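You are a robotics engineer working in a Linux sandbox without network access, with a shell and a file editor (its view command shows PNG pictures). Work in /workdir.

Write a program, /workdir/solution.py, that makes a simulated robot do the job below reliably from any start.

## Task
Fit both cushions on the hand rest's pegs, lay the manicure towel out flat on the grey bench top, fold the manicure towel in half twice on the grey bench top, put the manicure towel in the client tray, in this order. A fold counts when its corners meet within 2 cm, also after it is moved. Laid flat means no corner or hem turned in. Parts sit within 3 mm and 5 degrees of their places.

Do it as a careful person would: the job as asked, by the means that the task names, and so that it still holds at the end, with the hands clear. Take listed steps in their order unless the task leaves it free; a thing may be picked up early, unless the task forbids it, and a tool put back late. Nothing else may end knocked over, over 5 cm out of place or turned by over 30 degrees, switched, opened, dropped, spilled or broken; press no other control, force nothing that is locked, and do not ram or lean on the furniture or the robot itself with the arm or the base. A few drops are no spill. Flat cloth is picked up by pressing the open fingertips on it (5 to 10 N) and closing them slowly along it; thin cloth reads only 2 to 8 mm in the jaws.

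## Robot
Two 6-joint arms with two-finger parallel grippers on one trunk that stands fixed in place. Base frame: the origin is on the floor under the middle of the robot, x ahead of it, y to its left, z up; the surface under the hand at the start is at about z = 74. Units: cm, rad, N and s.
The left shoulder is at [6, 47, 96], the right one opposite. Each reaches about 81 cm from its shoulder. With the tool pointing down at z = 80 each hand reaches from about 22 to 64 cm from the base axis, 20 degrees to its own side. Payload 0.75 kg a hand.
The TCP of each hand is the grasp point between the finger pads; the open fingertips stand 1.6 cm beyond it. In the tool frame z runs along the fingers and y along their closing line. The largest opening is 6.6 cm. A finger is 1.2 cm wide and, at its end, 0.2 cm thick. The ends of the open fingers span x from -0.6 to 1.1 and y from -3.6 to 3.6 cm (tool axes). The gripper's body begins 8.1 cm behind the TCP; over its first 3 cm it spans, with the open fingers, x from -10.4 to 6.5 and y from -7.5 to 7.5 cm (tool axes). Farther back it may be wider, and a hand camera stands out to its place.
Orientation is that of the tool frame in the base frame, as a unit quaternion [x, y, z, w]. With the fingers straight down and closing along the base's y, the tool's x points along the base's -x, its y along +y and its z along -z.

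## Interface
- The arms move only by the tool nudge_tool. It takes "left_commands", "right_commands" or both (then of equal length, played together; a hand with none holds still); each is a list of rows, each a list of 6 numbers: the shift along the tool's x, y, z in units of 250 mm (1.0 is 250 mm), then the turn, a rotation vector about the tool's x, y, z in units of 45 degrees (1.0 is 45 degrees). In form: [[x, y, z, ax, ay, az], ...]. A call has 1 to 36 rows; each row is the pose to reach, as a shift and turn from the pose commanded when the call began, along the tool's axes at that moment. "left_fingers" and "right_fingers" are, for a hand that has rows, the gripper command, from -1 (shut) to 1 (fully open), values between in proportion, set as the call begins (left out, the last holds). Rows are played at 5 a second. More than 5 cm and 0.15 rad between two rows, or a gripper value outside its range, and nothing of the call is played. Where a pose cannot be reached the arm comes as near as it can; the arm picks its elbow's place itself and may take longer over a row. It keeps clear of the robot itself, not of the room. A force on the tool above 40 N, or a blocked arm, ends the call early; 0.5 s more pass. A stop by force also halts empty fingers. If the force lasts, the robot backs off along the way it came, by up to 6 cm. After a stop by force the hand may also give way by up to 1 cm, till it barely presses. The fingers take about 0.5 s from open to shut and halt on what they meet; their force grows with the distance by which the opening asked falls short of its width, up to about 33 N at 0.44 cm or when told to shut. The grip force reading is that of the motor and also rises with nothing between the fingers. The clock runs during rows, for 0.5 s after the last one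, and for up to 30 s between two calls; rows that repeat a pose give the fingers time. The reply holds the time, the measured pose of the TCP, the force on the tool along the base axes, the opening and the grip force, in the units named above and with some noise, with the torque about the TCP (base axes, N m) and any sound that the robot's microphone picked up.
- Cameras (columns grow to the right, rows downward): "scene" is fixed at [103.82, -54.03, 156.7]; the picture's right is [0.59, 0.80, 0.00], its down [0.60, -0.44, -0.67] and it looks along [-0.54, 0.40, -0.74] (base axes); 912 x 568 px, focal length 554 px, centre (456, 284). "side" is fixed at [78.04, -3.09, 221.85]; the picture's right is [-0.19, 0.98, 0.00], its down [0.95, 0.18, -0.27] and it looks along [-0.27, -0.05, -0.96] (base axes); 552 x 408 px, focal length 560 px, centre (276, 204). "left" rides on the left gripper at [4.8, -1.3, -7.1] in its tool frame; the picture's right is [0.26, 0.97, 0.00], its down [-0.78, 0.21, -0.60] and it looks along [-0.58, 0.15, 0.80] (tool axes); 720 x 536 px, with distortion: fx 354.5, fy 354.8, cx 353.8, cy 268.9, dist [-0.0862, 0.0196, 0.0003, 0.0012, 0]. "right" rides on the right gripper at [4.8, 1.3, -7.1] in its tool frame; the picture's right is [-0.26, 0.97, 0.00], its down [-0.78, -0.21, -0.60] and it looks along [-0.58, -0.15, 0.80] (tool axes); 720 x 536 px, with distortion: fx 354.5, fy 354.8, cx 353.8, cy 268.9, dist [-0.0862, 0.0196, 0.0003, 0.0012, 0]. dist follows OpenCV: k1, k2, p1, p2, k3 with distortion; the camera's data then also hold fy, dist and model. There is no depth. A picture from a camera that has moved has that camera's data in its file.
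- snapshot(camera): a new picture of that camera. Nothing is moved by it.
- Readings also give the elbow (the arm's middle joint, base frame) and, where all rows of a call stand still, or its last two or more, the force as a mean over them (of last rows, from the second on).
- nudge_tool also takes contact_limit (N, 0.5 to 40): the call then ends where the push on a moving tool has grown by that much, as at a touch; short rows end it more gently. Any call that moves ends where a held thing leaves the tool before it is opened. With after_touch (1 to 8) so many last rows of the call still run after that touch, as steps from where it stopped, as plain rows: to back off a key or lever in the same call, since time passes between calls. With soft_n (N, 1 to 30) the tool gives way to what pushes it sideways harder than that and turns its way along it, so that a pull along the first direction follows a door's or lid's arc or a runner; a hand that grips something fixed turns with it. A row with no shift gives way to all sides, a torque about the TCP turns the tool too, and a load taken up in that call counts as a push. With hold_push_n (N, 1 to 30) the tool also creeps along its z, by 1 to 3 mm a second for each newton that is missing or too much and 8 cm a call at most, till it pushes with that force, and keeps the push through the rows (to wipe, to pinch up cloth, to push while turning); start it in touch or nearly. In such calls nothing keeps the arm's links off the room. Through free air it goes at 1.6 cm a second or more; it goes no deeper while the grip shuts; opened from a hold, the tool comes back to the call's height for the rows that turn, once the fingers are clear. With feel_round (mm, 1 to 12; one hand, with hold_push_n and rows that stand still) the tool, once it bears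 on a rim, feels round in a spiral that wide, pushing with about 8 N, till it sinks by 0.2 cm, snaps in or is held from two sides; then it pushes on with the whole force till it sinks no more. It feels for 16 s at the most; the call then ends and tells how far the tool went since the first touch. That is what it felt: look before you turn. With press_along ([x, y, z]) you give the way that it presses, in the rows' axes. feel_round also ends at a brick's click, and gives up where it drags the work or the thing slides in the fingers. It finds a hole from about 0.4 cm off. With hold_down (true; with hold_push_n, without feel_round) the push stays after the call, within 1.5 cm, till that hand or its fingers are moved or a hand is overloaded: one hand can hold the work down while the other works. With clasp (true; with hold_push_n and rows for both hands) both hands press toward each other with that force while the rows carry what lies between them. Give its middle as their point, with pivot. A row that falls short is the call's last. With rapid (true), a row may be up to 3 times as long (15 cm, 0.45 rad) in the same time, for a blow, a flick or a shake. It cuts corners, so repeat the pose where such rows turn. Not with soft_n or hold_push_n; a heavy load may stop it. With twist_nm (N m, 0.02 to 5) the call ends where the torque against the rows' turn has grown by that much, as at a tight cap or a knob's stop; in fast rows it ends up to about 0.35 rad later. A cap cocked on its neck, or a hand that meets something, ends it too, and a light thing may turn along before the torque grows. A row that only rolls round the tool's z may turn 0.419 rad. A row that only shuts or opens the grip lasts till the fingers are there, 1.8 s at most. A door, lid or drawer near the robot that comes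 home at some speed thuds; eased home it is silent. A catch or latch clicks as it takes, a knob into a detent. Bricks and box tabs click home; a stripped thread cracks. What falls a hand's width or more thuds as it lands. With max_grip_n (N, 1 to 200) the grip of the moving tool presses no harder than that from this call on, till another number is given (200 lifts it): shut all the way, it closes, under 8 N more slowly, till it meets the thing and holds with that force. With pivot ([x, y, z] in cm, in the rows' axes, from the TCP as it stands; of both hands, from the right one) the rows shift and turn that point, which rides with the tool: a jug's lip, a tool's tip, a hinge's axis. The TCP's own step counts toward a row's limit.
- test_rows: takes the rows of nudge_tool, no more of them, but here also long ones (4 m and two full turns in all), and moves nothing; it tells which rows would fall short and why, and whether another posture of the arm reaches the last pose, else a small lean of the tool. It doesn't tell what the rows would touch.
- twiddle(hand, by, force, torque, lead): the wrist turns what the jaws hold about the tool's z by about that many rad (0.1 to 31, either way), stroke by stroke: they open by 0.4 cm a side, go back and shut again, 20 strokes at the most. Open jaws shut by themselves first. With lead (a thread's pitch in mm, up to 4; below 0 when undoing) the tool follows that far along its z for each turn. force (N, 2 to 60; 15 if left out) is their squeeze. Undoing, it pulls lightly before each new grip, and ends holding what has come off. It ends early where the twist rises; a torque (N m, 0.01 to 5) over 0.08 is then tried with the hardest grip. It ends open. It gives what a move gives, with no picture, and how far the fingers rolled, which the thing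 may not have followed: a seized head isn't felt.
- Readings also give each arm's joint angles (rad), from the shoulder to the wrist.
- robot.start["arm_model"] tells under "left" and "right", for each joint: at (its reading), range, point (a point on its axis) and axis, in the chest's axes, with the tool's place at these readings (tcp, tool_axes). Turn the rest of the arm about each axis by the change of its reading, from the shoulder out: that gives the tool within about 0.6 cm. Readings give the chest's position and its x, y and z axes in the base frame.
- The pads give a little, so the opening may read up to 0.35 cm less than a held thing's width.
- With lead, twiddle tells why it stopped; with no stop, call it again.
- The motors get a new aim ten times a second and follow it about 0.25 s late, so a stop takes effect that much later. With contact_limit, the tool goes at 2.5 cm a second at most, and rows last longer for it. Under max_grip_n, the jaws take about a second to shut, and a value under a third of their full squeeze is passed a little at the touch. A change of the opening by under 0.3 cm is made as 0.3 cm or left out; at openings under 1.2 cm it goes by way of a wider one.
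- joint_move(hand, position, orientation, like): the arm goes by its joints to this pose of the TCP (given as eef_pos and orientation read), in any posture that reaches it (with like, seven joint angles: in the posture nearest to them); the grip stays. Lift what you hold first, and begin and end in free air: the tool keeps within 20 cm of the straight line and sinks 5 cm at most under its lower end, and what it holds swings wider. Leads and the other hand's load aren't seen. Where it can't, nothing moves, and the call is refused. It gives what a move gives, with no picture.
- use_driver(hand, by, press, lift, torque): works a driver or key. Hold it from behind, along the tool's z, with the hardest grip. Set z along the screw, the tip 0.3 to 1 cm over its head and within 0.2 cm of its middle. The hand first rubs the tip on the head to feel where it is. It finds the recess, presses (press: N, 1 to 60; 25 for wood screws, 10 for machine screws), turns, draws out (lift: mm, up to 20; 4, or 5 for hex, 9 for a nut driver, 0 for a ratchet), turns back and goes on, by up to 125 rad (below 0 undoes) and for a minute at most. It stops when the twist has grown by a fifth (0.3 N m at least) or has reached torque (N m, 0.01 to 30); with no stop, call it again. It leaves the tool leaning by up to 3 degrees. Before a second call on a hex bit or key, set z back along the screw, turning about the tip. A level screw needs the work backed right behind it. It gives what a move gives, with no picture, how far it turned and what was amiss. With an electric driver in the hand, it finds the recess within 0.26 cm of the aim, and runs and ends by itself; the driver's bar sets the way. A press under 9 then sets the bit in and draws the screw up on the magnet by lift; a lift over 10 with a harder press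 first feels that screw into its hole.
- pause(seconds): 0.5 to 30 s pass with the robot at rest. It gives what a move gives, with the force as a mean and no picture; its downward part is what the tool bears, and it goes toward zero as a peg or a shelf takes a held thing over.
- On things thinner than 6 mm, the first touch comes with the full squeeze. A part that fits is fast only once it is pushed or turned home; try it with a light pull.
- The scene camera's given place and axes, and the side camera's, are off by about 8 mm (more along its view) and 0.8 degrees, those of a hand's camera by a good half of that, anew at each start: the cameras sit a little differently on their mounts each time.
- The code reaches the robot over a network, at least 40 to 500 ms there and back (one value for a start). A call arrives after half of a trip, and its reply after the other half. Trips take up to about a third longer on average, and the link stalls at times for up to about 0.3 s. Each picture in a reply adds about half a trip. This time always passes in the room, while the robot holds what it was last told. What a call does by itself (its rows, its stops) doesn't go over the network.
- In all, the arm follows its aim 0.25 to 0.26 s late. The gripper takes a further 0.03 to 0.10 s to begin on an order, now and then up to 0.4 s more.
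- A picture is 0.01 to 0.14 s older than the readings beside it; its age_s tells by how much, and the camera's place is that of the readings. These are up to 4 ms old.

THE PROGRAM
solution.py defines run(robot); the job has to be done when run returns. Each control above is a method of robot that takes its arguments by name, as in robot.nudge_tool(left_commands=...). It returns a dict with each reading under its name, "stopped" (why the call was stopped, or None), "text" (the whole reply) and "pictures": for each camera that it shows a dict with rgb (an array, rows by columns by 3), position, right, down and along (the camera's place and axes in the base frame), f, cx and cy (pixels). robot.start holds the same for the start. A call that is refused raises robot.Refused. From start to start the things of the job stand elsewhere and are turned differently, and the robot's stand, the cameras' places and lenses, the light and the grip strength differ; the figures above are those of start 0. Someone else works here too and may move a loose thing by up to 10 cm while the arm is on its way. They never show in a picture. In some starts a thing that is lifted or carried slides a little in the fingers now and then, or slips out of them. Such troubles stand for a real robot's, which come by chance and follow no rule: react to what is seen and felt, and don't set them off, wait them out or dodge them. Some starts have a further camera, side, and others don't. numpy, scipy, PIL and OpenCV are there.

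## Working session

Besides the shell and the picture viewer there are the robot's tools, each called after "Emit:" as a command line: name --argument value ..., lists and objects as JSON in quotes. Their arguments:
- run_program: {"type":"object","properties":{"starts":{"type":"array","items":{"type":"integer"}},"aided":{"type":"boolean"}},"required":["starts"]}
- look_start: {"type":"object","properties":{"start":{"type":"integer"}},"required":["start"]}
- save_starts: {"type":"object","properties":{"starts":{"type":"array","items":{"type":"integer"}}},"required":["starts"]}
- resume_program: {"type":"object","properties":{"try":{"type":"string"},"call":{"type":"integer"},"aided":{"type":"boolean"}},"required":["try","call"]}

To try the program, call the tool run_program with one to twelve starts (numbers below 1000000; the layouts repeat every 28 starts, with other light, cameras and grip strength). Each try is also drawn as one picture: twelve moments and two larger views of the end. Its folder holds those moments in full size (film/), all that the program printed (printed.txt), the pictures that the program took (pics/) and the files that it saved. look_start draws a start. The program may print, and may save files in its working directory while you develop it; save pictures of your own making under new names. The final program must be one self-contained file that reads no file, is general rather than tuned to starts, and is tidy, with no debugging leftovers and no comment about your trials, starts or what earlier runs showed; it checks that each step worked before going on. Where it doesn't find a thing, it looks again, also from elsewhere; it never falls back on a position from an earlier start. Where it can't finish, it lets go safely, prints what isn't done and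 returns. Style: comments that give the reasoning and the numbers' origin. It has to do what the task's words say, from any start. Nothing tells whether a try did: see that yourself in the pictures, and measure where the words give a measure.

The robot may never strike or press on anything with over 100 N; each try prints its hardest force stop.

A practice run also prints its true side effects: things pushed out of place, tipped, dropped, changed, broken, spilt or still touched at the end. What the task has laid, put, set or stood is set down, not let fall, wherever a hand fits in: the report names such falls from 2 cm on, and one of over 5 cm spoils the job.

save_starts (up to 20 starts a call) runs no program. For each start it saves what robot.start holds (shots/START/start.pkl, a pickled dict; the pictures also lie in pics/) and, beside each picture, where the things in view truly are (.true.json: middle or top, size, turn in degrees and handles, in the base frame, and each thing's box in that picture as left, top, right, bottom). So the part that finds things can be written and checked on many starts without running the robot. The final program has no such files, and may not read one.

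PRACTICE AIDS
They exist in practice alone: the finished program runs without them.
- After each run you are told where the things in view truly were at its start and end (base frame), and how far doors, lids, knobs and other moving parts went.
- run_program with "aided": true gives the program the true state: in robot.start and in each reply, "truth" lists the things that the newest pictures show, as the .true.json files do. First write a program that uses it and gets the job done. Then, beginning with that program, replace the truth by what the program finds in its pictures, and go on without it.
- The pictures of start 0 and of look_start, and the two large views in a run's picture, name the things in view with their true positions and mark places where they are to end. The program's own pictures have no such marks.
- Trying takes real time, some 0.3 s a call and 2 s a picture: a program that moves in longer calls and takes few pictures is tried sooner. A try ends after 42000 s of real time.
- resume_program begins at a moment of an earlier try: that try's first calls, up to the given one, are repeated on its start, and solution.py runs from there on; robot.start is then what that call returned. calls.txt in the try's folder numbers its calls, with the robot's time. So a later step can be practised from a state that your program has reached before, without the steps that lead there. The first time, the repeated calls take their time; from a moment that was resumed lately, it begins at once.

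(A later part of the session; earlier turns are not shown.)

```bash
cd /workdir; for f in y z t21 t22 t23; do echo "### $f"; cat dev/$f.py; done
```

```text
### y
OFF=np.array([.7,.25])
def roll_of(rig,h): return np.arcsin(rig.pose(h).R[2,1])
def rock(rig,h,point,by,F=8,rows=2):
    R=rig.pose(h).R; axis=R.T@unit(np.cross(R[:,1],UP)); down=unit(point-rig.arms[h].shoulder)
    way=unit(np.cross(np.cross(UP,down),down)); way*=-np.sign(way[2])
    shift=R.T@((point-rig.tips(h))*[1,1,0])
    rig.send({h+'_commands':[list(shift/25)+list(axis*by/(np.pi/4))]*rows},None,dict(hold_push_n=F,press_along=(R.T@way).tolist(),pivot=TIP.tolist()))
    return roll_of(rig,h),rig.tips(h)[2]-74
def press(rig,hand,pose,F=8):
    pt=pose.apply(TIP); E=lambda: rig.tips(hand)-pt
    rig.settle(hand,pose.shifted(1.6*UP),0.12)
    rig.move(hand,pose.shifted(0.4*UP),speed=0.4); b=E()
    r,z=rock(rig,hand,pt,0,rows=6); c=E(); r0=r
    r1,z1=rock(rig,hand,pt,.035-r); d=E(); r2,z2=rock(rig,hand,pt,-.04-r1); r=r2; e=E()
    level=(r1+r2)/2+(z2-z1)/(rig.arms[hand].opening+.7); k=0
    while abs(level-r)>.005 and k<4: r,z=rock(rig,hand,pt,level-r); k+=1
    log('  press',hand,b,c,d,e,E(),'first %.1f level %.1f roll %.1f'%tuple(np.degrees([r0,level,r])),k,rig.arms[hand].force)
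def shut(rig,hands,soft=6):
    rig.hold(hands,14,{h:0 for h in hands},max_grip_n=soft); a=[rig.arms[h].opening for h in hands]
    rig.hold(hands,4,{h:0 for h in hands},max_grip_n=33); log('  shut',a,[rig.arms[h].opening for h in hands],np.degrees([roll_of(rig,h) for h in hands]))
def pair(rig,grips,xy,height,yaw,tilt=0):
    out={}
    for h,(along,axes) in grips.items():
        arm=rig.arms[h]; point=at_height(np.array(xy)+along*direction(yaw+np.pi/2),height)
        poses=[tip_pose(point,about_z(yaw)@about_y(-t)@axes) for t in np.radians(sorted(np.arange(-66,67,3),key=lambda t:abs(t-tilt)))]
        out[h]=next((p for p in poses if arm.ease(p)>0.3),max(poses,key=arm.ease))
    return out
def run_two(rig,goals,speed=2):
    rig.follow({h:[g[h] for g in goals] for h in HANDS},speed=speed)
def span(rig): return norm(rig.tips('left')-rig.tips('right'))
def lay(rig,G,end_xy,yaw,L,ramp=10,end=.6,speed=2.5,top=1.0,tilt=0):
    P=lambda d,hh: pair(rig,G,np.array(end_xy)+d*direction(yaw),hh,yaw,tilt)
    run_two(rig,[P(L-2.5+ramp,L+5)],2); rig.hold(HANDS,3); run_two(rig,[P(L-2.5+ramp,L+top)],1); tw(rig,'start'); log('span',span(rig))
    run_two(rig,[P(L-2.5+ramp/2,L+top/2-1.25),P(L-2.5,L-2.5),P((L-1.5)/2,(L-1)/2),P(1,1.5)],speed); run_two(rig,[P(0,end)],1)
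    k=tw(rig,'laid'); log(dist(k),np.degrees([np.arccos(-rig.pose(h).R[2,2]) for h in HANDS]),'span',span(rig))
def let_go(rig,tag):
    rig.hold(HANDS,4,{h:2.5 for h in HANDS})
    rig.follow({h:[rig.pose(h).shifted(-4*rig.pose(h).R[:,2]),rig.pose(h).shifted(-4*rig.pose(h).R[:,2]+[0,8*side(h),10])] for h in HANDS},speed=1.5)
    rig.park(); k=tw(rig,tag); log('DIST',dist(k)); rig.look('side'); return k
def dist(c): return np.array([norm(c[i]-c[j]) for i,j in ((0,3),(1,2),(0,1),(3,2),(0,2),(1,3))])
def pat(rig,h,xy,F=8):
    pose=level_pose(rig,h,at_height(xy,0),bearing(rig,h,xy),0,0,[rest_obstacle(rig)])
    rig.travel({h:pose.shifted(5*UP)},grips={h:0}); rig.move(h,pose.shifted(.4*UP),speed=.8)
    rig.hold([h],6,hold_push_n=F,press_along=(pose.R.T@-UP).tolist()); rig.move(h,rig.pose(h).shifted(5*UP),speed=1.5)
def hang(rig,P,yaw,height,pull):
    T={h:rig.tips(h)[:2] for h in HANDS}; c=(T['left']+T['right'])/2
    d=norm(P['left'].apply(TIP)-P['right'].apply(TIP))
    grips=lambda d:{h:(side(h)*d/2,about_z(-yaw)@P[h].R) for h in HANDS}
    run_two(rig,[pair(rig,grips(d),c,hh,yaw) for hh in (4,height-1)],1.5); s0=span(rig)
    run_two(rig,[pair(rig,grips(d+pull),c,height,yaw)],.5); rig.hold(HANDS,3)
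    k=tw(rig,'hang'); L=rig.tips('left')[2]-k[:,2].mean(); log('L',L,dist(k),'span',d,s0,span(rig))
    return grips(span(rig)),c,L
def fold1(rig,pl,pr,end_xy,op=5,ramp=10,pull=1.2):
    yaw=angle_of(pl-pr)-np.pi/2; pts={'left':pl,'right':pr}
    P={h:level_pose(rig,h,at_height(pts[h],0),yaw-side(h)*np.pi/2,0,op,period=2*np.pi) for h in HANDS}
    rig.travel({h:P[h].shifted(5*UP) for h in HANDS},grips={h:op for h in HANDS},max_grip_n=33)
    for h in HANDS: press(rig,h,P[h])
    tw(rig,'pressed'); shut(rig,HANDS); tw(rig,'pinched')
    G,c,L=hang(rig,P,yaw,18,pull)
    lay(rig,G,end_xy,0,12.2,ramp); return let_go(rig,'fold 1')
def fold2(rig,pn,pf,op=5,ln=10,pull=.5,tilt=25):
    yaw=angle_of(pf-pn)
    P={'left':tip_pose(at_height(pn,0),tool_axes(yaw+np.pi,-np.radians(ln))),'right':tip_pose(at_height(pf,0),tool_axes(yaw,0))}
    log('ease',np.array([rig.arms[h].ease(P[h]) for h in HANDS]))
    rig.travel({'right':P['right'].shifted(5*UP),'left':P['left'].shifted([0,18,8])},grips={h:op for h in HANDS},max_grip_n=33)
    press(rig,'right',P['right'])
    rig.move('left',P['left'].shifted([-1,0,4]),P['left'].shifted(2*UP),speed=1.5)
    press(rig,'left',P['left']); tw(rig,'pressed')
    shut(rig,HANDS); tw(rig,'pinched')
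    G,c,L=hang(rig,P,yaw+np.pi/2,24,pull)
    lay(rig,G,(c[0],-14),np.pi/2,18.4,end=.8,tilt=tilt); return let_go(rig,'fold 2')
LEVEL={'left':.003,'right':-.008}
def quick(rig,h,pose,F=8):
    pt=pose.apply(TIP)
    rig.settle(h,pose.shifted(1.6*UP),0.12); rig.move(h,pose.shifted(0.4*UP),speed=0.4)
    r,z=rock(rig,h,pt,0,F,rows=6); k=0
    while abs(LEVEL[h]-r)>.005 and k<4: r,z=rock(rig,h,pt,LEVEL[h]-r,F); k+=1
    return np.r_[rig.tips(h)-pt,np.degrees(r)]
def soft_shut(rig,hands,soft=6):
    for k in range(5):
        b=[rig.arms[h].opening for h in hands]; rig.hold(hands,6,{h:0 for h in hands},max_grip_n=soft); a=[rig.arms[h].opening for h in hands]
        if k and max(np.array(b)-a)<.15: break
    rig.hold(hands,4,{h:0 for h in hands},max_grip_n=33); return a,[rig.arms[h].opening for h in hands]
def relieve(rig,h):
    rock(rig,h,rig.tips(h),0,F=1,rows=7)
def go(rig,h,*poses,speed=.8):
    for _ in range(2):
        if rig.play(rig.paths({h:poses},speed)): return
        poses=poses[-1:]
### z
def own(rig,tag):
    k=tw(rig,tag); return k+np.r_[OFF,0]
def tilted(rig,h,point,axes):
    arm,outward=rig.arms[h],bearing(rig,h,point)
    poses=[tip_pose(point,about_z(outward)@about_y(-t)@about_z(-outward)@axes) for t in np.radians(sorted(np.arange(-30,90,3),key=abs))]
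    return next((p for p in poses if arm.ease(p)>0.4),max(poses,key=arm.ease))
def down(rig,h,pose,F=8):
    pt=pose.apply(TIP)
    rig.move(h,pose.shifted(1.5*UP),speed=1.5); rig.settle(h,pose.shifted(1.5*UP),0.2); rig.move(h,pose.shifted(0.3*UP),speed=0.6)
    r,z=rock(rig,h,pt,0,F,rows=5); k=0
    want=np.arcsin(pose.R[2,1])
    while abs(r-want)>.012 and k<2: r,z=rock(rig,h,pt,1.3*(want-r),F); k+=1
    log('  down',h,rig.tips(h)-pt,np.degrees(r),k)
def rx(a): return rotation([np.radians(a),0,0])
def square_corner(points,guess,outs):
    outs=np.array(outs,float); c=np.array(guess,float)
    for reach in (3,1.5,.8):
        for i in (0,1):
            a,b=(points-c)@outs[i],(points-c)@outs[1-i]
            on=(abs(a)<reach)&(b<-.8-reach/3)&(b>-3-reach)
            if on.sum()>5: c=c+np.median(a[on])*outs[i]
            elif reach<1: log('no edge',i)
    return c
def shut_shift(rig,shifts,soft=12):
    call={h+'_commands':rig.rows(h,[rig.aim(h).shifted(np.array(s)*f) for f in (.35,.6,.85,1,1)]) for h,s in shifts.items()}
    rig.send(call,{h:0 for h in shifts},dict(max_grip_n=soft)); rig.hold(list(shifts),1,{h:0 for h in shifts},max_grip_n=33)
def close(rig,hands):
    rig.hold(hands,5,{h:0 for h in hands},max_grip_n=12); rig.hold(hands,1,{h:0 for h in hands},max_grip_n=33)
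def fit_rect(points,place,half,scales=(2,.7,.25)):
    values={'p':np.array(place,float),'h':np.array(half,float)}
    f=lambda v,s: box_distance(unplaced(v['p'],points),v['h'])
    robust_fit([(['p','h'],f)],values,{'p':(values['p'].copy(),PLACE_PRIOR),'h':(values['h'].copy(),1.0)},scales)
    log('rect',values['p'][:2],np.degrees(values['p'][2]),2*values['h'],len(points),np.percentile(abs(f(values,1)),[50,90]))
    return values['p'],values['h']
def edge_at(points,place,sign,guess,wide=2):
    u=unplaced(place,points); on=(abs(u[:,1])<wide)&(abs(sign*u[:,0]-guess)<2)
    e=np.median(sign*u[on,0]) if on.sum()>4 else guess
    log('  edge',sign,e,guess,on.sum()); return e
def transfer(rig,guess,tray):
    o=np.pi/4; A=tool_axes(o,0)
    rig.travel({'right':tip_pose(at_height(guess+[-1,-1],9),A)},grips={'right':6.6},max_grip_n=33)
    c=square_corner(towel_edge(rig.look('right'),.6),guess,[[0,-1],[-1,0]]); log('corner',c,guess); pr=c+2.8*direction(o)
    down(rig,'right',tip_pose(at_height(pr,0),A)); rig.look('right')
    close(rig,['right']); relieve(rig,'right'); rig.look('right'); k=own(rig,'apex')
    end=placed(tray,np.array([-10,7.])+2.8*np.array([.707,-.707])); a=tray[2]-np.radians(35); u=direction(a)
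    def go_(pts,speed=2):
        rig.move('right',*[tilted(rig,'right',at_height(p,hh),tool_axes(b,0)) for p,hh,b in pts],speed=speed); k=own(rig,'carry'); log(dist(k)); rig.look('side'); return k
    go_([(pr,3,o),(pr+[2,3],12,o),(pr+[7,10],22,o),(pr+[8,12],27,o)])
    k=go_([(end+25*u,27,a)]); rig.hold(['right'],3); k=own(rig,'hang'); L=np.clip(rig.tips('right')[2]-k[:,2].mean(),20,24); log('L',L)
    go_([(end+25*u,L+1.4,a),(end+(L-2.5)*u,L-2,a),(end+L/2*u,L/2+.5,a),(end+u,2.5,a),(end,1.6,a)])
    rig.hold(['right'],3,{'right':2.2}); rig.move('right',rig.pose('right').shifted(3*UP),rig.pose('right').shifted(20*UP),speed=2)
    k=own(rig,'tray'); log('RES',dist(k)); rig.look('right'); rig.look('side'); clock(rig)
def drag_in(rig,h,tray,start_dir):
    # low drag into the tray, the gripped corner leading
    p0=rig.tips(h)[:2]; R0=rig.pose(h).R; a=tray[2]-np.radians(35); u=direction(a)
    end=placed(tray,np.array([10,-7.]))-2.4*u
    pts=[(p0,3,start_dir),(p0+[-2,-3],12,start_dir-.3),(p0+[-8,-10],20,start_dir-.8),(end-30*u+[0,3],21,a),(end-22*u,15,a),(end-14*u,8,a),(end-5*u,3.5,a),(end,1.6,a)]
    for seg in (pts[:2],pts[2:4],pts[4:6],pts[6:]):
        rig.move(h,*[tilted(rig,h,at_height(p,hh),tool_axes(b,0)) for p,hh,b in seg],speed=2); k=own(rig,'carry'); log(dist(k))
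    rig.hold([h],3,{h:2.0}); rig.move(h,rig.pose(h).shifted(3*UP),rig.pose(h).shifted(20*UP),speed=2)
    k=own(rig,'tray'); log('RES',dist(k)); rig.look(h); rig.look('side'); clock(rig)
def stack_grab(rig,guess):
    o=np.pi/4; h='right'
    rig.travel({h:tilted(rig,h,at_height(guess+[1,1],9),tool_axes(o,0))},grips={h:6.6},max_grip_n=33)
    c=square_corner(towel_edge(rig.look(h),.4),guess,[[0,1],[1,0]]); log('corner',c,guess); pr=c-3.0*direction(o)
    down(rig,h,level_pose(rig,h,at_height(pr,0),o,0,6.6,period=2*np.pi)); rig.look(h)
    close(rig,[h]); relieve(rig,h); rig.look(h); k=own(rig,'stack'); log(dist(k))
    drag_in(rig,h,np.array([45.9,-38.25,np.radians(6)]),o)
def hover(rig,h,lift):
    target=rig.pose(h).shifted(lift*UP); relieve(rig,h); zs=[]
    for _ in range(7):
        zs.append(rig.pose(h).p[2]-target.p[2])
        if zs[-1]>-.12: break
        rig.move(h,target,speed=.5)
    log('  hover',h,np.array(zs),rig.pose(h).p-target.p,np.degrees(roll_of(rig,h)))
def see_strip(rig):
    mid=(rig.tips('left')+rig.tips('right'))[:2]/2
    rig.hold(HANDS,2,{h:2.5 for h in HANDS}); rig.rise(HANDS,4); rig.follow({h:[rig.pose(h).shifted([5,0,9])] for h in HANDS},grips={h:6.6 for h in HANDS}); k=own(rig,'fold 1')
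    return fit_rect(np.concatenate([towel_edge(rig.look(h),.3) for h in HANDS]),np.r_[mid+[6,0],0],[6.8,19.6])
def staged(rig,pl,half,DY=0):
    yaw=pl[2]
    R={'left':tool_axes(yaw+np.pi,-np.radians(10)),'right':tool_axes(yaw,0)}
    P=lambda h,x,hh=0: tip_pose(at_height(placed(pl,np.array([x,DY])),hh),R[h])
    G={'right':P('right',half[0]-1.3),'left':P('left',-half[0]+1.4)}
    rig.travel({'right':G['right'].shifted(4*UP),'left':G['left'].shifted([0,16,9])},grips={h:6.6 for h in HANDS},max_grip_n=33)
    press(rig,'right',G['right']); rig.move('left',G['left'].shifted([-1,0,4])); press(rig,'left',G['left'])
    rig.hold(HANDS,4,{h:2 for h in HANDS},max_grip_n=12); tw(rig,'humped')
    hover(rig,'right',.45)
    close(rig,HANDS); tw(rig,'pinched')
    return hang(rig,G,yaw+np.pi/2,24,.5)
def edge_carry(rig,guess,tray,op=4.5,out=1.0,bias=4.5):
    h='right'
    rig.travel({h:tilted(rig,h,at_height(guess+[8,-4],12),tool_axes(0,0))},grips={h:6.6},max_grip_n=33)
    pl,half=fit_rect(towel_edge(rig.look(h),.5),np.r_[guess,0],[7,10]); yaw=pl[2]
    R=about_z(yaw)@rx(bias)@tool_axes(0,0); g=tip_pose(at_height(placed(pl,np.array([0,-half[1]-out+op/2])),0),R); log('fingers',g.apply([.35,-2,1.6]),g.apply([.35,2,1.6]))
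    rig.travel({h:g.shifted(4*UP)},grips={h:op}); down(rig,h,g); rig.look(h)
    rig.hold([h],4,{h:1.6},max_grip_n=12); rig.look(h); tw(rig,'J'); close(rig,[h]); relieve(rig,h); rig.look(h); k=tw(rig,'edge'); log(dist(k))
    p0=rig.tips(h)[:2]; a=tray[2]; u=direction(a); end=placed(tray,np.array([-8.5,0.]))
    def go_(pts,speed=2):
        rig.move(h,*[tilted(rig,h,at_height(p,hh),about_z(b+np.pi/2)@about_y(-np.radians(t))@tool_axes(-np.pi/2,0)) for p,hh,b,t in pts],speed=speed); k=tw(rig,'carry'); log(dist(k)); return k
    go_([(p0+[0,-1],4,yaw,0),(p0+[0,2],11,yaw,0)],1.5); rig.look('side')
    go_([(p0+[0,8],19,yaw,0),(p0+[0,9],24,yaw,0)],1.5); rig.look(h)
    b=a-np.pi/2
    k=go_([((p0+end+27*u)/2,24,b/2,0),(end+27*u,24,b,10)]); L=np.clip(rig.tips(h)[2]-k[:,2].mean(),16,20); log('L',L)
    go_([(end+27*u,L+1.5,b,20),(end+17*u,L-3,b,25)])
    go_([(end+8*u,7,b,30),(end+u,2.5,b,35),(end,1.7,b,35)]); rig.look('side')
    rig.hold([h],3,{h:2.0}); p=rig.pose(h); rig.move(h,p.shifted(-3*p.R[:,2]),p.shifted(-3*p.R[:,2]+[-4,0,18]),speed=1.5)
    k=tw(rig,'tray'); log('RES',dist(k)); rig.look(h); rig.look('side'); clock(rig)
def unjam(rig,h):
    base=rig.pose(h); pt=rig.tips(h); pt[2]=max(pt[2],74+1.0); axis=unit(np.cross(base.R[:,1],UP))
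    for r in (18,-18,32,-32):
        if rig.arms[h].opening<.7: break
        rig.hold([h],2,{h:1.9}); go(rig,h,tip_pose(pt,rotation(axis*np.radians(r))@base.R),speed=1); close(rig,[h]); log('  unjam',r,rig.arms[h].opening); rig.look(h)
    if norm(rotvec(base.R.T@rig.pose(h).R))>.1: go(rig,h,tip_pose(pt,base.R))
def staged(rig,pl,half,DY=0,op=4.0,up=1.6):
    yaw=pl[2]
    R={'left':tool_axes(yaw+np.pi,-np.radians(10)),'right':tool_axes(yaw,0)}
    P=lambda h,x,hh=0: tip_pose(at_height(placed(pl,np.array([x,DY])),hh),R[h])
    G={'right':P('right',half[0]-1.4),'left':P('left',-half[0]+1.4)}
    rig.travel({'right':G['right'].shifted(4*UP),'left':G['left'].shifted([0,16,9])},grips={h:op for h in HANDS},max_grip_n=33)
    press(rig,'right',G['right']); rig.move('left',G['left'].shifted([-1,0,4])); press(rig,'left',G['left'])
    floor={h:rig.pose(h) for h in HANDS}
    close(rig,HANDS); tw(rig,'seed'); rig.look('right')
    for h in HANDS: relieve(rig,h)
    for _ in range(4):
        rig.play(rig.paths({h:[floor[h].shifted(up*UP)] for h in HANDS},.6)); z=[rig.pose(h).p[2]-floor[h].p[2] for h in HANDS]; log('  up',np.array(z))
        if min(z)>up-.35: break
    tw(rig,'tent'); rig.look('right')
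    rig.hold(['right'],3,{'right':3.6}); rig.look('right')
    low=floor['right'].shifted(.5*UP)
    for _ in range(4):
        go(rig,'right',low,speed=.5); e=rig.pose('right').p-low.p; log('  low',e)
        if e[2]<.15: break
    rig.look('right'); close(rig,['right']); tw(rig,'regrip'); rig.look('right'); unjam(rig,'right')
    return hang(rig,G,yaw+np.pi/2,24,.5)
def staged(rig,pl,half,DY=0,roll=35):
    yaw=pl[2]
    R={'left':tool_axes(yaw+np.pi,-np.radians(10)),'right':tool_axes(yaw,0)}
    P=lambda h,x,y,hh=0: tip_pose(at_height(placed(pl,np.array([x,y])),hh),R[h])
    G={'right':P('right',half[0]-1.4,DY),'left':P('left',-half[0]+1.4,0)}
    rig.travel({'right':G['right'].shifted(4*UP),'left':G['left'].shifted([0,16,9])},grips={h:6.6 for h in HANDS},max_grip_n=33)
    press(rig,'right',G['right']); rig.move('left',G['left'].shifted([-1,0,4])); press(rig,'left',G['left'])
    rig.hold(HANDS,4,{h:2.0 for h in HANDS},max_grip_n=12); tw(rig,'humped'); rig.look('right'); rig.look('left')
    close(rig,['left']); h='right'; p0=rig.pose(h); t0=rig.tips(h); relieve(rig,h); rig.look(h)
    g=tip_pose(t0+[0,-.3,.8],rotation(np.r_[direction(yaw),0]*np.radians(roll))@p0.R)
    go(rig,h,p0.shifted(.8*UP),g,speed=.5); log('  rolled',rig.pose(h).p-g.p)
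    go(rig,h,g,speed=.5); log('  rolled',rig.pose(h).p-g.p); rig.look(h)
    close(rig,[h]); tw(rig,'pinched'); rig.look(h)
    return hang(rig,G,yaw+np.pi/2,24,.5)
### t21
def drag_in(rig,h,tray,start_dir):
    # low drag into the tray, the gripped corner leading
    p0=rig.tips(h)[:2]; R0=rig.pose(h).R; a=tray[2]-np.radians(35); u=direction(a)
    end=placed(tray,np.array([10,-7.]))-2.4*u
    pts=[(p0,3,start_dir),(p0+[-2,-3],12,start_dir-.3),(p0+[-8,-10],20,start_dir-.8),(end-30*u+[0,3],21,a),(end-22*u,15,a),(end-14*u,8,a),(end-5*u,3.5,a),(end,1.6,a)]
    for seg in (pts[:2],pts[2:4],pts[4:6],pts[6:]):
        rig.move(h,*[tilted(rig,h,at_height(p,hh),tool_axes(b,0)) for p,hh,b in seg],speed=2); k=own(rig,'carry'); log(dist(k))
    rig.hold([h],3,{h:2.0}); rig.move(h,rig.pose(h).shifted(3*UP),rig.pose(h).shifted(20*UP),speed=2)
    k=own(rig,'tray'); log('RES',dist(k)); rig.look(h); rig.look('side'); clock(rig)
def stack_grab(rig,guess):
    o=np.pi/4; h='right'
    rig.travel({h:tilted(rig,h,at_height(guess+[1,1],9),tool_axes(o,0))},grips={h:6.6},max_grip_n=33)
    c=square_corner(towel_edge(rig.look(h),.4),guess,[[0,1],[1,0]]); log('corner',c,guess); pr=c-3.0*direction(o)
    down(rig,h,level_pose(rig,h,at_height(pr,0),o,0,6.6,period=2*np.pi)); rig.look(h)
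    close(rig,[h]); relieve(rig,h); rig.look(h); k=own(rig,'stack'); log(dist(k))
    drag_in(rig,h,np.array([45.9,-38.25,np.radians(6)]),o)
@guarded
def run(robot):
    rig,_=restore(robot,BLOB); clock(rig)
    mid=(rig.tips('left')+rig.tips('right'))[:2]/2
    rig.hold(HANDS,2,{h:2.5 for h in HANDS}); rig.rise(HANDS,4); rig.follow({h:[rig.pose(h).shifted([5,0,9])] for h in HANDS},grips={h:6.6 for h in HANDS}); k=own(rig,'fold 1')
    pl,half=fit_rect(np.concatenate([towel_edge(rig.look(h),.3) for h in HANDS]),np.r_[mid+[6,0],0],[6.8,19.6])
    yaw=pl[2]
    R={'left':tool_axes(yaw+np.pi,-np.radians(10)),'right':tool_axes(yaw+np.pi/2,0)}
    P=lambda h,x,hh=0: tip_pose(at_height(placed(pl,np.array([x,0.])),hh),R[h])
    rig.travel({'right':P('right',half[0]-1,5),'left':P('left',-half[0],9).shifted([0,18,0])},grips={h:6.6 for h in HANDS},max_grip_n=33)
    e=edge_at(towel_edge(rig.look('right'),.4),pl,1,half[0],3)
    R['right']=about_z(yaw)@about_y(np.radians(BIAS))@tool_axes(np.pi/2,0)
    G={'right':P('right',e+OUT-OP/2)}; rig.grip('right',OP); log('outer low',G['right'].apply([.35,-2,1.6]),G['right'].apply([.35,2,1.6]))
    down(rig,'right',G['right']); rig.look('right'); close(rig,['right']); relieve(rig,'right'); rig.look('right'); tw(rig,'scooped')
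    R['right']=about_z(yaw)@about_y(np.radians(ROLL))@tool_axes(np.pi/2,np.radians(8)); G['right']=P('right',e+OUT-OP/2,.6)
    go(rig,'right',G['right'])
    for x in (0,1.4):
        g=P('left',-half[0]+x,0.5); log(probe(rig,{'left':[rig.pose('left').towards(g,s) for s in (.5,1)]})[:300])
    rig.move('left',P('left',-half[0]-.5,4),grips={'left':OPN}); f=edge_at(towel_edge(rig.look('left'),.4),pl,-1,half[0]-1)
    G['left']=P('left',-f+1.0); press(rig,'left',G['left']); rig.look('left'); tw(rig,'pressed')
    close(rig,['left']); tw(rig,'pinched'); rig.look('right'); rig.look('left')
    G,c,L=hang(rig,G,yaw+np.pi/2,24,.5); rig.look('side'); rig.look('right'); rig.look('left')
    lay(rig,G,(c[0],-14),np.pi/2,np.clip(L,17.5,20),end=.8,tilt=25); k=let_go(rig,'fold 2'); log('RES',dist(k)); clock(rig)
    if dist(k).max()<4.5: stack_grab(rig,k[:,:2].max(0)+OFF)
### t22
@guarded
def run(robot):
    rig,_=restore(robot,BLOB); clock(rig)
    pl,half=see_strip(rig); yaw=pl[2]
    R={'left':tool_axes(yaw+np.pi,-np.radians(10)),'right':tool_axes(yaw,0)}
    P=lambda h,x,hh=0: tip_pose(at_height(placed(pl,np.array([x,DY])),hh),R[h])
    G={'right':P('right',half[0]-1.3),'left':P('left',-half[0]+1.4)}
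    rig.travel({'right':G['right'].shifted(4*UP),'left':G['left'].shifted([0,16,9])},grips={h:OP for h in HANDS},max_grip_n=33)
    press(rig,'right',G['right']); rig.move('left',G['left'].shifted([-1,0,4])); press(rig,'left',G['left']); tw(rig,'pressed')
    rig.hold(HANDS,4,{h:MID for h in HANDS},max_grip_n=12); tw(rig,'humped'); rig.look('right')
    hover(rig,'right',LIFT); tw(rig,'hover'); rig.look('right')
    close(rig,HANDS); tw(rig,'pinched'); rig.look('right'); rig.look('left')
    G,c,L=hang(rig,G,yaw+np.pi/2,24,.5); rig.look('right')
    if dist(tw(rig,'hang')).max()>6: return
    lay(rig,G,(c[0],-14),np.pi/2,np.clip(L,17.5,20),end=.8,tilt=25); k=let_go(rig,'fold 2'); log('RES',dist(k)); clock(rig)
    if dist(k).max()<4.5: stack_grab(rig,k[:,:2].max(0)+OFF)
### t23
@guarded
def run(robot):
    rig,_=restore(robot,BLOB); clock(rig)
    pl,half=see_strip(rig)
    G,c,L=staged(rig,pl,half,DY)
    lay(rig,G,(c[0],-15),np.pi/2,np.clip(L,16.5,19),ramp=12,top=.3,end=1.0,tilt=38); k=let_go(rig,'fold 2'); log('RES',dist(k)); clock(rig)
    edge_carry(rig,np.array([c[0],-7.]),np.array([45.9,-38.25,np.radians(6)]))
```

```bash
cd /workdir; cat r.sh crop.sh b.sh; cat dev/mock.py; cat dev/ld.py; grep -h "shut\|pinched\|DIST" runs/04[0-2]*/log.txt | cut -c1-220; cat dev/b2.py
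```

```text
#!/bin/bash
# r.sh RUN CHECKPOINT devfile : build a resume program
cd /workdir; echo "BLOB='$(base64 -w0 runs/$1/cp_$2.pkl)'" > dev/_blob.py; ./b.sh dev/h.py dev/_blob.py "${@:3}"
python3 -c "
import pickle; print('call',pickle.load(open('runs/$1/cp_$2.pkl','rb'))['n'])"
#!/bin/bash
# crop.sh RUN cols first last : scene pictures cropped round the towel, others scaled
cd /workdir; python3 - "$@" <<'P'
import sys,glob,os,cv2,numpy as np
run,cols=sys.argv[1],int(sys.argv[2]); a=int(sys.argv[3]) if len(sys.argv)>3 else 1; b=int(sys.argv[4]) if len(sys.argv)>4 else 99
fs=sorted((f for f in glob.glob(f'runs/{run}/pics/*.png') if '/000_' not in f),key=lambda f:int(os.path.basename(f).split('_')[0]))[a-1:b]
W=1500//cols; H=W*3//4; out=[]
for f in fs:
    im=cv2.imread(f)
    if 'scene' in f or 'side' in f:
        l=np.log(cv2.GaussianBlur(im,(0,0),2).astype(float)+6); m=((l[...,0]-l[...,1])>.13)&((l[...,2]+l[...,0]-2*l[...,1])>.35)
        n,lab,st,_=cv2.connectedComponentsWithStats(m.astype(np.uint8))
        if n>1:
            x,y,w,h,_=st[1+st[1:,4].argmax()]; w2=int(max(w,h*4/3)*1.3+30); cx,cy=x+w/2,y+h/2
            im=cv2.getRectSubPix(im,(w2,w2*3//4),(float(cx),float(cy)))
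    im=cv2.resize(im,(W,H),interpolation=cv2.INTER_CUBIC); cv2.putText(im,os.path.basename(f)[:-4],(4,16),0,.55,(0,255,255),1); out.append(im)
out+=[np.zeros_like(out[0])]*(-len(out)%cols)
cv2.imwrite('v/a.png',np.vstack([np.hstack(out[i:i+cols]) for i in range(0,len(out),cols)]))
P
#!/bin/bash
cd /workdir; cat src/[1-9]*.py "$@" > solution.py; python3 -m py_compile solution.py
# kinematic stand-in for crash tests: python3 dev/mock.py RUN  (pictures and truth come from that run)
import sys,os,pickle,glob,json,types,numpy as np,cv2
from scipy.spatial.transform import Rotation as Ro
run=sys.argv[1]; os.makedirs('/tmp/mock',exist_ok=True); os.chdir('/tmp/mock')
G={'__name__':'sol'}; exec(compile(open('/workdir/solution.py').read(),'solution.py','exec'),G)
L=pickle.load(open(f'/workdir/runs/{run}/looks.pkl','rb')); st=pickle.load(open('/workdir/shots/5/start.pkl','rb'))
class M:
    Refused=type('Refused',(Exception,),{})
    def __init__(s):
        s.start=st; s.t=0; s.cmd={}; s.op={'left':6.6,'right':6.6}
        import base64
        B=pickle.loads(base64.b64decode(G['BLOB'])) if 'BLOB' in G else None
        s.mount={}
        for h in s.op:
            a=G['Arm'](h,st); s.mount[h]=a.mount; s.cmd[h]=G['Pose'](*B['arms'][h]['read'][1:]) if B else a.read
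    def reply(s):
        r=dict(time=s.t,stopped=None,text='',truth=[l['truth'] for l in L if l['truth']][0])
        for h in s.op: r.update({h+'_eef_pos':s.cmd[h].p.tolist(),h+'_orientation':Ro.from_matrix(s.cmd[h].R).as_quat().tolist(),h+'_opening':max(s.op[h],.3),h+'_wrist_force':[0,0,0]})
        return r
    def nudge_tool(s,**a):
        for h in s.op:
            rows=a.get(h+'_commands')
            if rows is None: continue
            assert 1<=len(rows)<=36; r=np.array([[0]*6]+rows,float); k=3 if a.get('rapid') else 1
            assert np.linalg.norm(np.diff(r[:,:3],axis=0),axis=1).max()*25<=5*k,('row shift',h)
            Rs=Ro.from_rotvec(r[:,3:]*np.pi/4); assert (Rs[:-1].inv()*Rs[1:]).magnitude().max()<=.15*k,('row turn',h)
            s.cmd[h]=s.cmd[h]@G['Pose'](r[-1,:3]*25,Rs[-1].as_matrix()); n=len(rows)
            if h+'_fingers' in a: s.op[h]=(a[h+'_fingers']+1)*3.3
        s.t+=.2*n+.7; return s.reply()
    def test_rows(s,**a): return s.reply()
    def pause(s,seconds): s.t+=seconds; return s.reply()
    def snapshot(s,camera):
        f=(sorted(glob.glob(f'/workdir/runs/{run}/pics/*_{camera}.png')) or [f'/workdir/shots/5/pics/000_{camera}.png'])[-1]; p=json.load(open(f[:-4]+'.json')); p['rgb']=cv2.imread(f)[...,::-1].copy()
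        if camera in s.op:
            c=s.cmd[camera]@s.mount[camera]; p.update(position=c.p,right=c.R[:,0],down=c.R[:,1],along=c.R[:,2])
        return dict(s.reply(),pictures={camera:p})
m=M(); G['run'](m); print('mock time',round(m.t)); print(open('log.txt').read()[-int(sys.argv[2]) if len(sys.argv)>2 else -600:])
import sys,pickle,glob,json,os,time
for _f in sorted(glob.glob('/workdir/src/[1-9]*.py')): exec(compile(open(_f).read(),_f,'exec'))
np.set_printoptions(precision=2,suppress=True,linewidth=200)
from mont import montage
def load(f):
    p=json.load(open(f[:-4]+'.json')); p['rgb']=cv2.imread(f)[...,::-1].copy(); return p
def start(s): return pickle.load(open(f'/workdir/shots/{s}/start.pkl','rb'))
def truth(s):
    T=[]
    for f in glob.glob(f'/workdir/shots/{s}/pics/*.true.json'):
        for t in json.load(open(f))['things']:
            t.pop('box',None)
            if t not in T: T.append(t)
    return T
def bgr(v,g=1): return np.clip(v.rgb*g,0,255).astype(np.uint8)[...,::-1].copy()
def dots(im,u,c,r=1):
    for x in np.atleast_2d(u): 
        if np.all(abs(x)<1e4): cv2.circle(im,tuple(np.round(x).astype(int)),r,c,-1)

def load_run(run,cp='cal'):
    st=pickle.load(open(f'{run}/cp_{cp}.pkl','rb')); rig=Rig.__new__(Rig)
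    rig.values=st['values']; rig.greys=st['greys']; rig.fixed_cameras=st['fixed']; rig.priors={}; rig.sightings=[]; rig.arms={}
    rig.__dict__.update(st['more'])
    for h,d in st['arms'].items():
        a=Arm.__new__(Arm); a.__dict__.update({k:(Pose(*v[1:]) if isinstance(v,tuple) and len(v) and isinstance(v[0],str) else v) for k,v in d.items()}); rig.arms[h]=a
    L=pickle.load(open(f'{run}/looks.pkl','rb'))
    fs=sorted((f for f in glob.glob(f'{run}/pics/*.png') if '/000_' not in f),key=lambda f:int(os.path.basename(f).split('_')[0]))
    for l,f in zip(L,fs[-len(L):]): l['file']=f
    return rig,L
def log(*a): pass
def draw(im,view,shape,pose,c):
    for part in shape:
        h=cv2.convexHull((lambda l:(l[:,:2]/np.maximum(l[:,2:],.5)))((view.pose.inverse()@pose).apply(part)).astype(np.float32))[:,0]
        h=np.concatenate([np.linspace(a,b,12) for a,b in zip(h,np.roll(h,-1,0))])
        u=view.distort(h)*view.focal+view.centre
        cv2.polylines(im,[np.round(u*8).astype(np.int32)],True,c,1,cv2.LINE_AA,3)

def vw(l):
    v=View(l['camera'],load(l['file']),l['grey']); v.pose=Pose(*l['pose'])
    if l['camera'] in HANDS: v.mark_fingers(Pose(*l['hands'][l['camera']]),l['opening'][l['camera']])
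    return v
def lift(p,h): return np.c_[p,np.full(len(p),74+h)]
def show(ims,cols,W=1500,f='/workdir/v/a.png'):
    w=W//cols; h=w*ims[0].shape[0]//ims[0].shape[1]; o=[cv2.resize(i,(w,h),interpolation=cv2.INTER_AREA) for i in ims]; o+=[o[0]*0]*(-len(o)%cols)
    cv2.imwrite(f,np.vstack([np.hstack(o[i:i+cols]) for i in range(0,len(o),cols)]))
  shut [0.92, 0.29] [0.26, 0.24] [0.42 0.13]
pinched n 307 corners [[31.9, 13.3, 74.8], [33.1, -26.0, 75.0], [56.1, -26.3, 74.7], [55.2, 13.3, 74.2]] open 0.88 top 76.0 jaws [0.26, 0.24] tips [44.14 10.92 74.32] [ 44.41 -23.76  74.38]
DIST [ 0.55  1.01 38.6  38.7  38.81 38.5 ]
  shut [0.62, 1.39] [0.62, 1.03] [0.43 0.45]
pinched n 347 corners [[43.3, 13.6, 74.4], [45.5, -21.5, 74.1], [46.3, -21.6, 74.7], [43.7, 13.6, 74.6]] open 0.45 top 76.4 jaws [0.62, 1.03] tips [34.07 -5.15 74.58] [44.86 -3.61 74.46]
DIST [8.05 5.95 1.37 1.33 6.83 7.23]
from ld import *
def rect(half,n=12):
    c=np.array([[1,1],[-1,1],[-1,-1],[1,-1],[1,1]])*half
    return np.concatenate([np.linspace(a,b,n,endpoint=False) for a,b in zip(c,c[1:])])
def rot(p,a): return p@about_z(a)[:2,:2].T
for s in range(28):
    T={t['name']:t for t in truth(s)}
    r=T['hand rest']; t=T.get('client tray') or T['tray']; tc=np.array(t.get('centre',t.get('top'))[:2]); x0=r['centre'][0]-25
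    obs=np.r_[rot(rect(REST_HALF,20),np.radians(r['yaw']))+r['centre'][:2],rot(rect(TRAY_HALF,40),np.radians(t['yaw']))+tc]
    out=[]
    for yaws in ([0],np.arange(-25,26,2.5)):
        best=(-9,)
        for a in np.radians(yaws):
            dx=13*np.cos(a)+19*abs(np.sin(a))
            for x in max(x0+1.5,23)+dx+np.arange(0,5):
                for y in np.arange(-20,8,.25):
                    c=box_distance(rot(obs-[x,y],-a),np.array([13,19])).min()
                    best=max(best,(round(min(c,3)-.01*(x-dx)+.01*x0,2),round(x,1),y,round(np.degrees(a))))
        out.append(best)
    print(s,'x0',x0,'rest y',r['centre'][1],'tray',tc,t['yaw'],*[np.array(o) for o in out])
```

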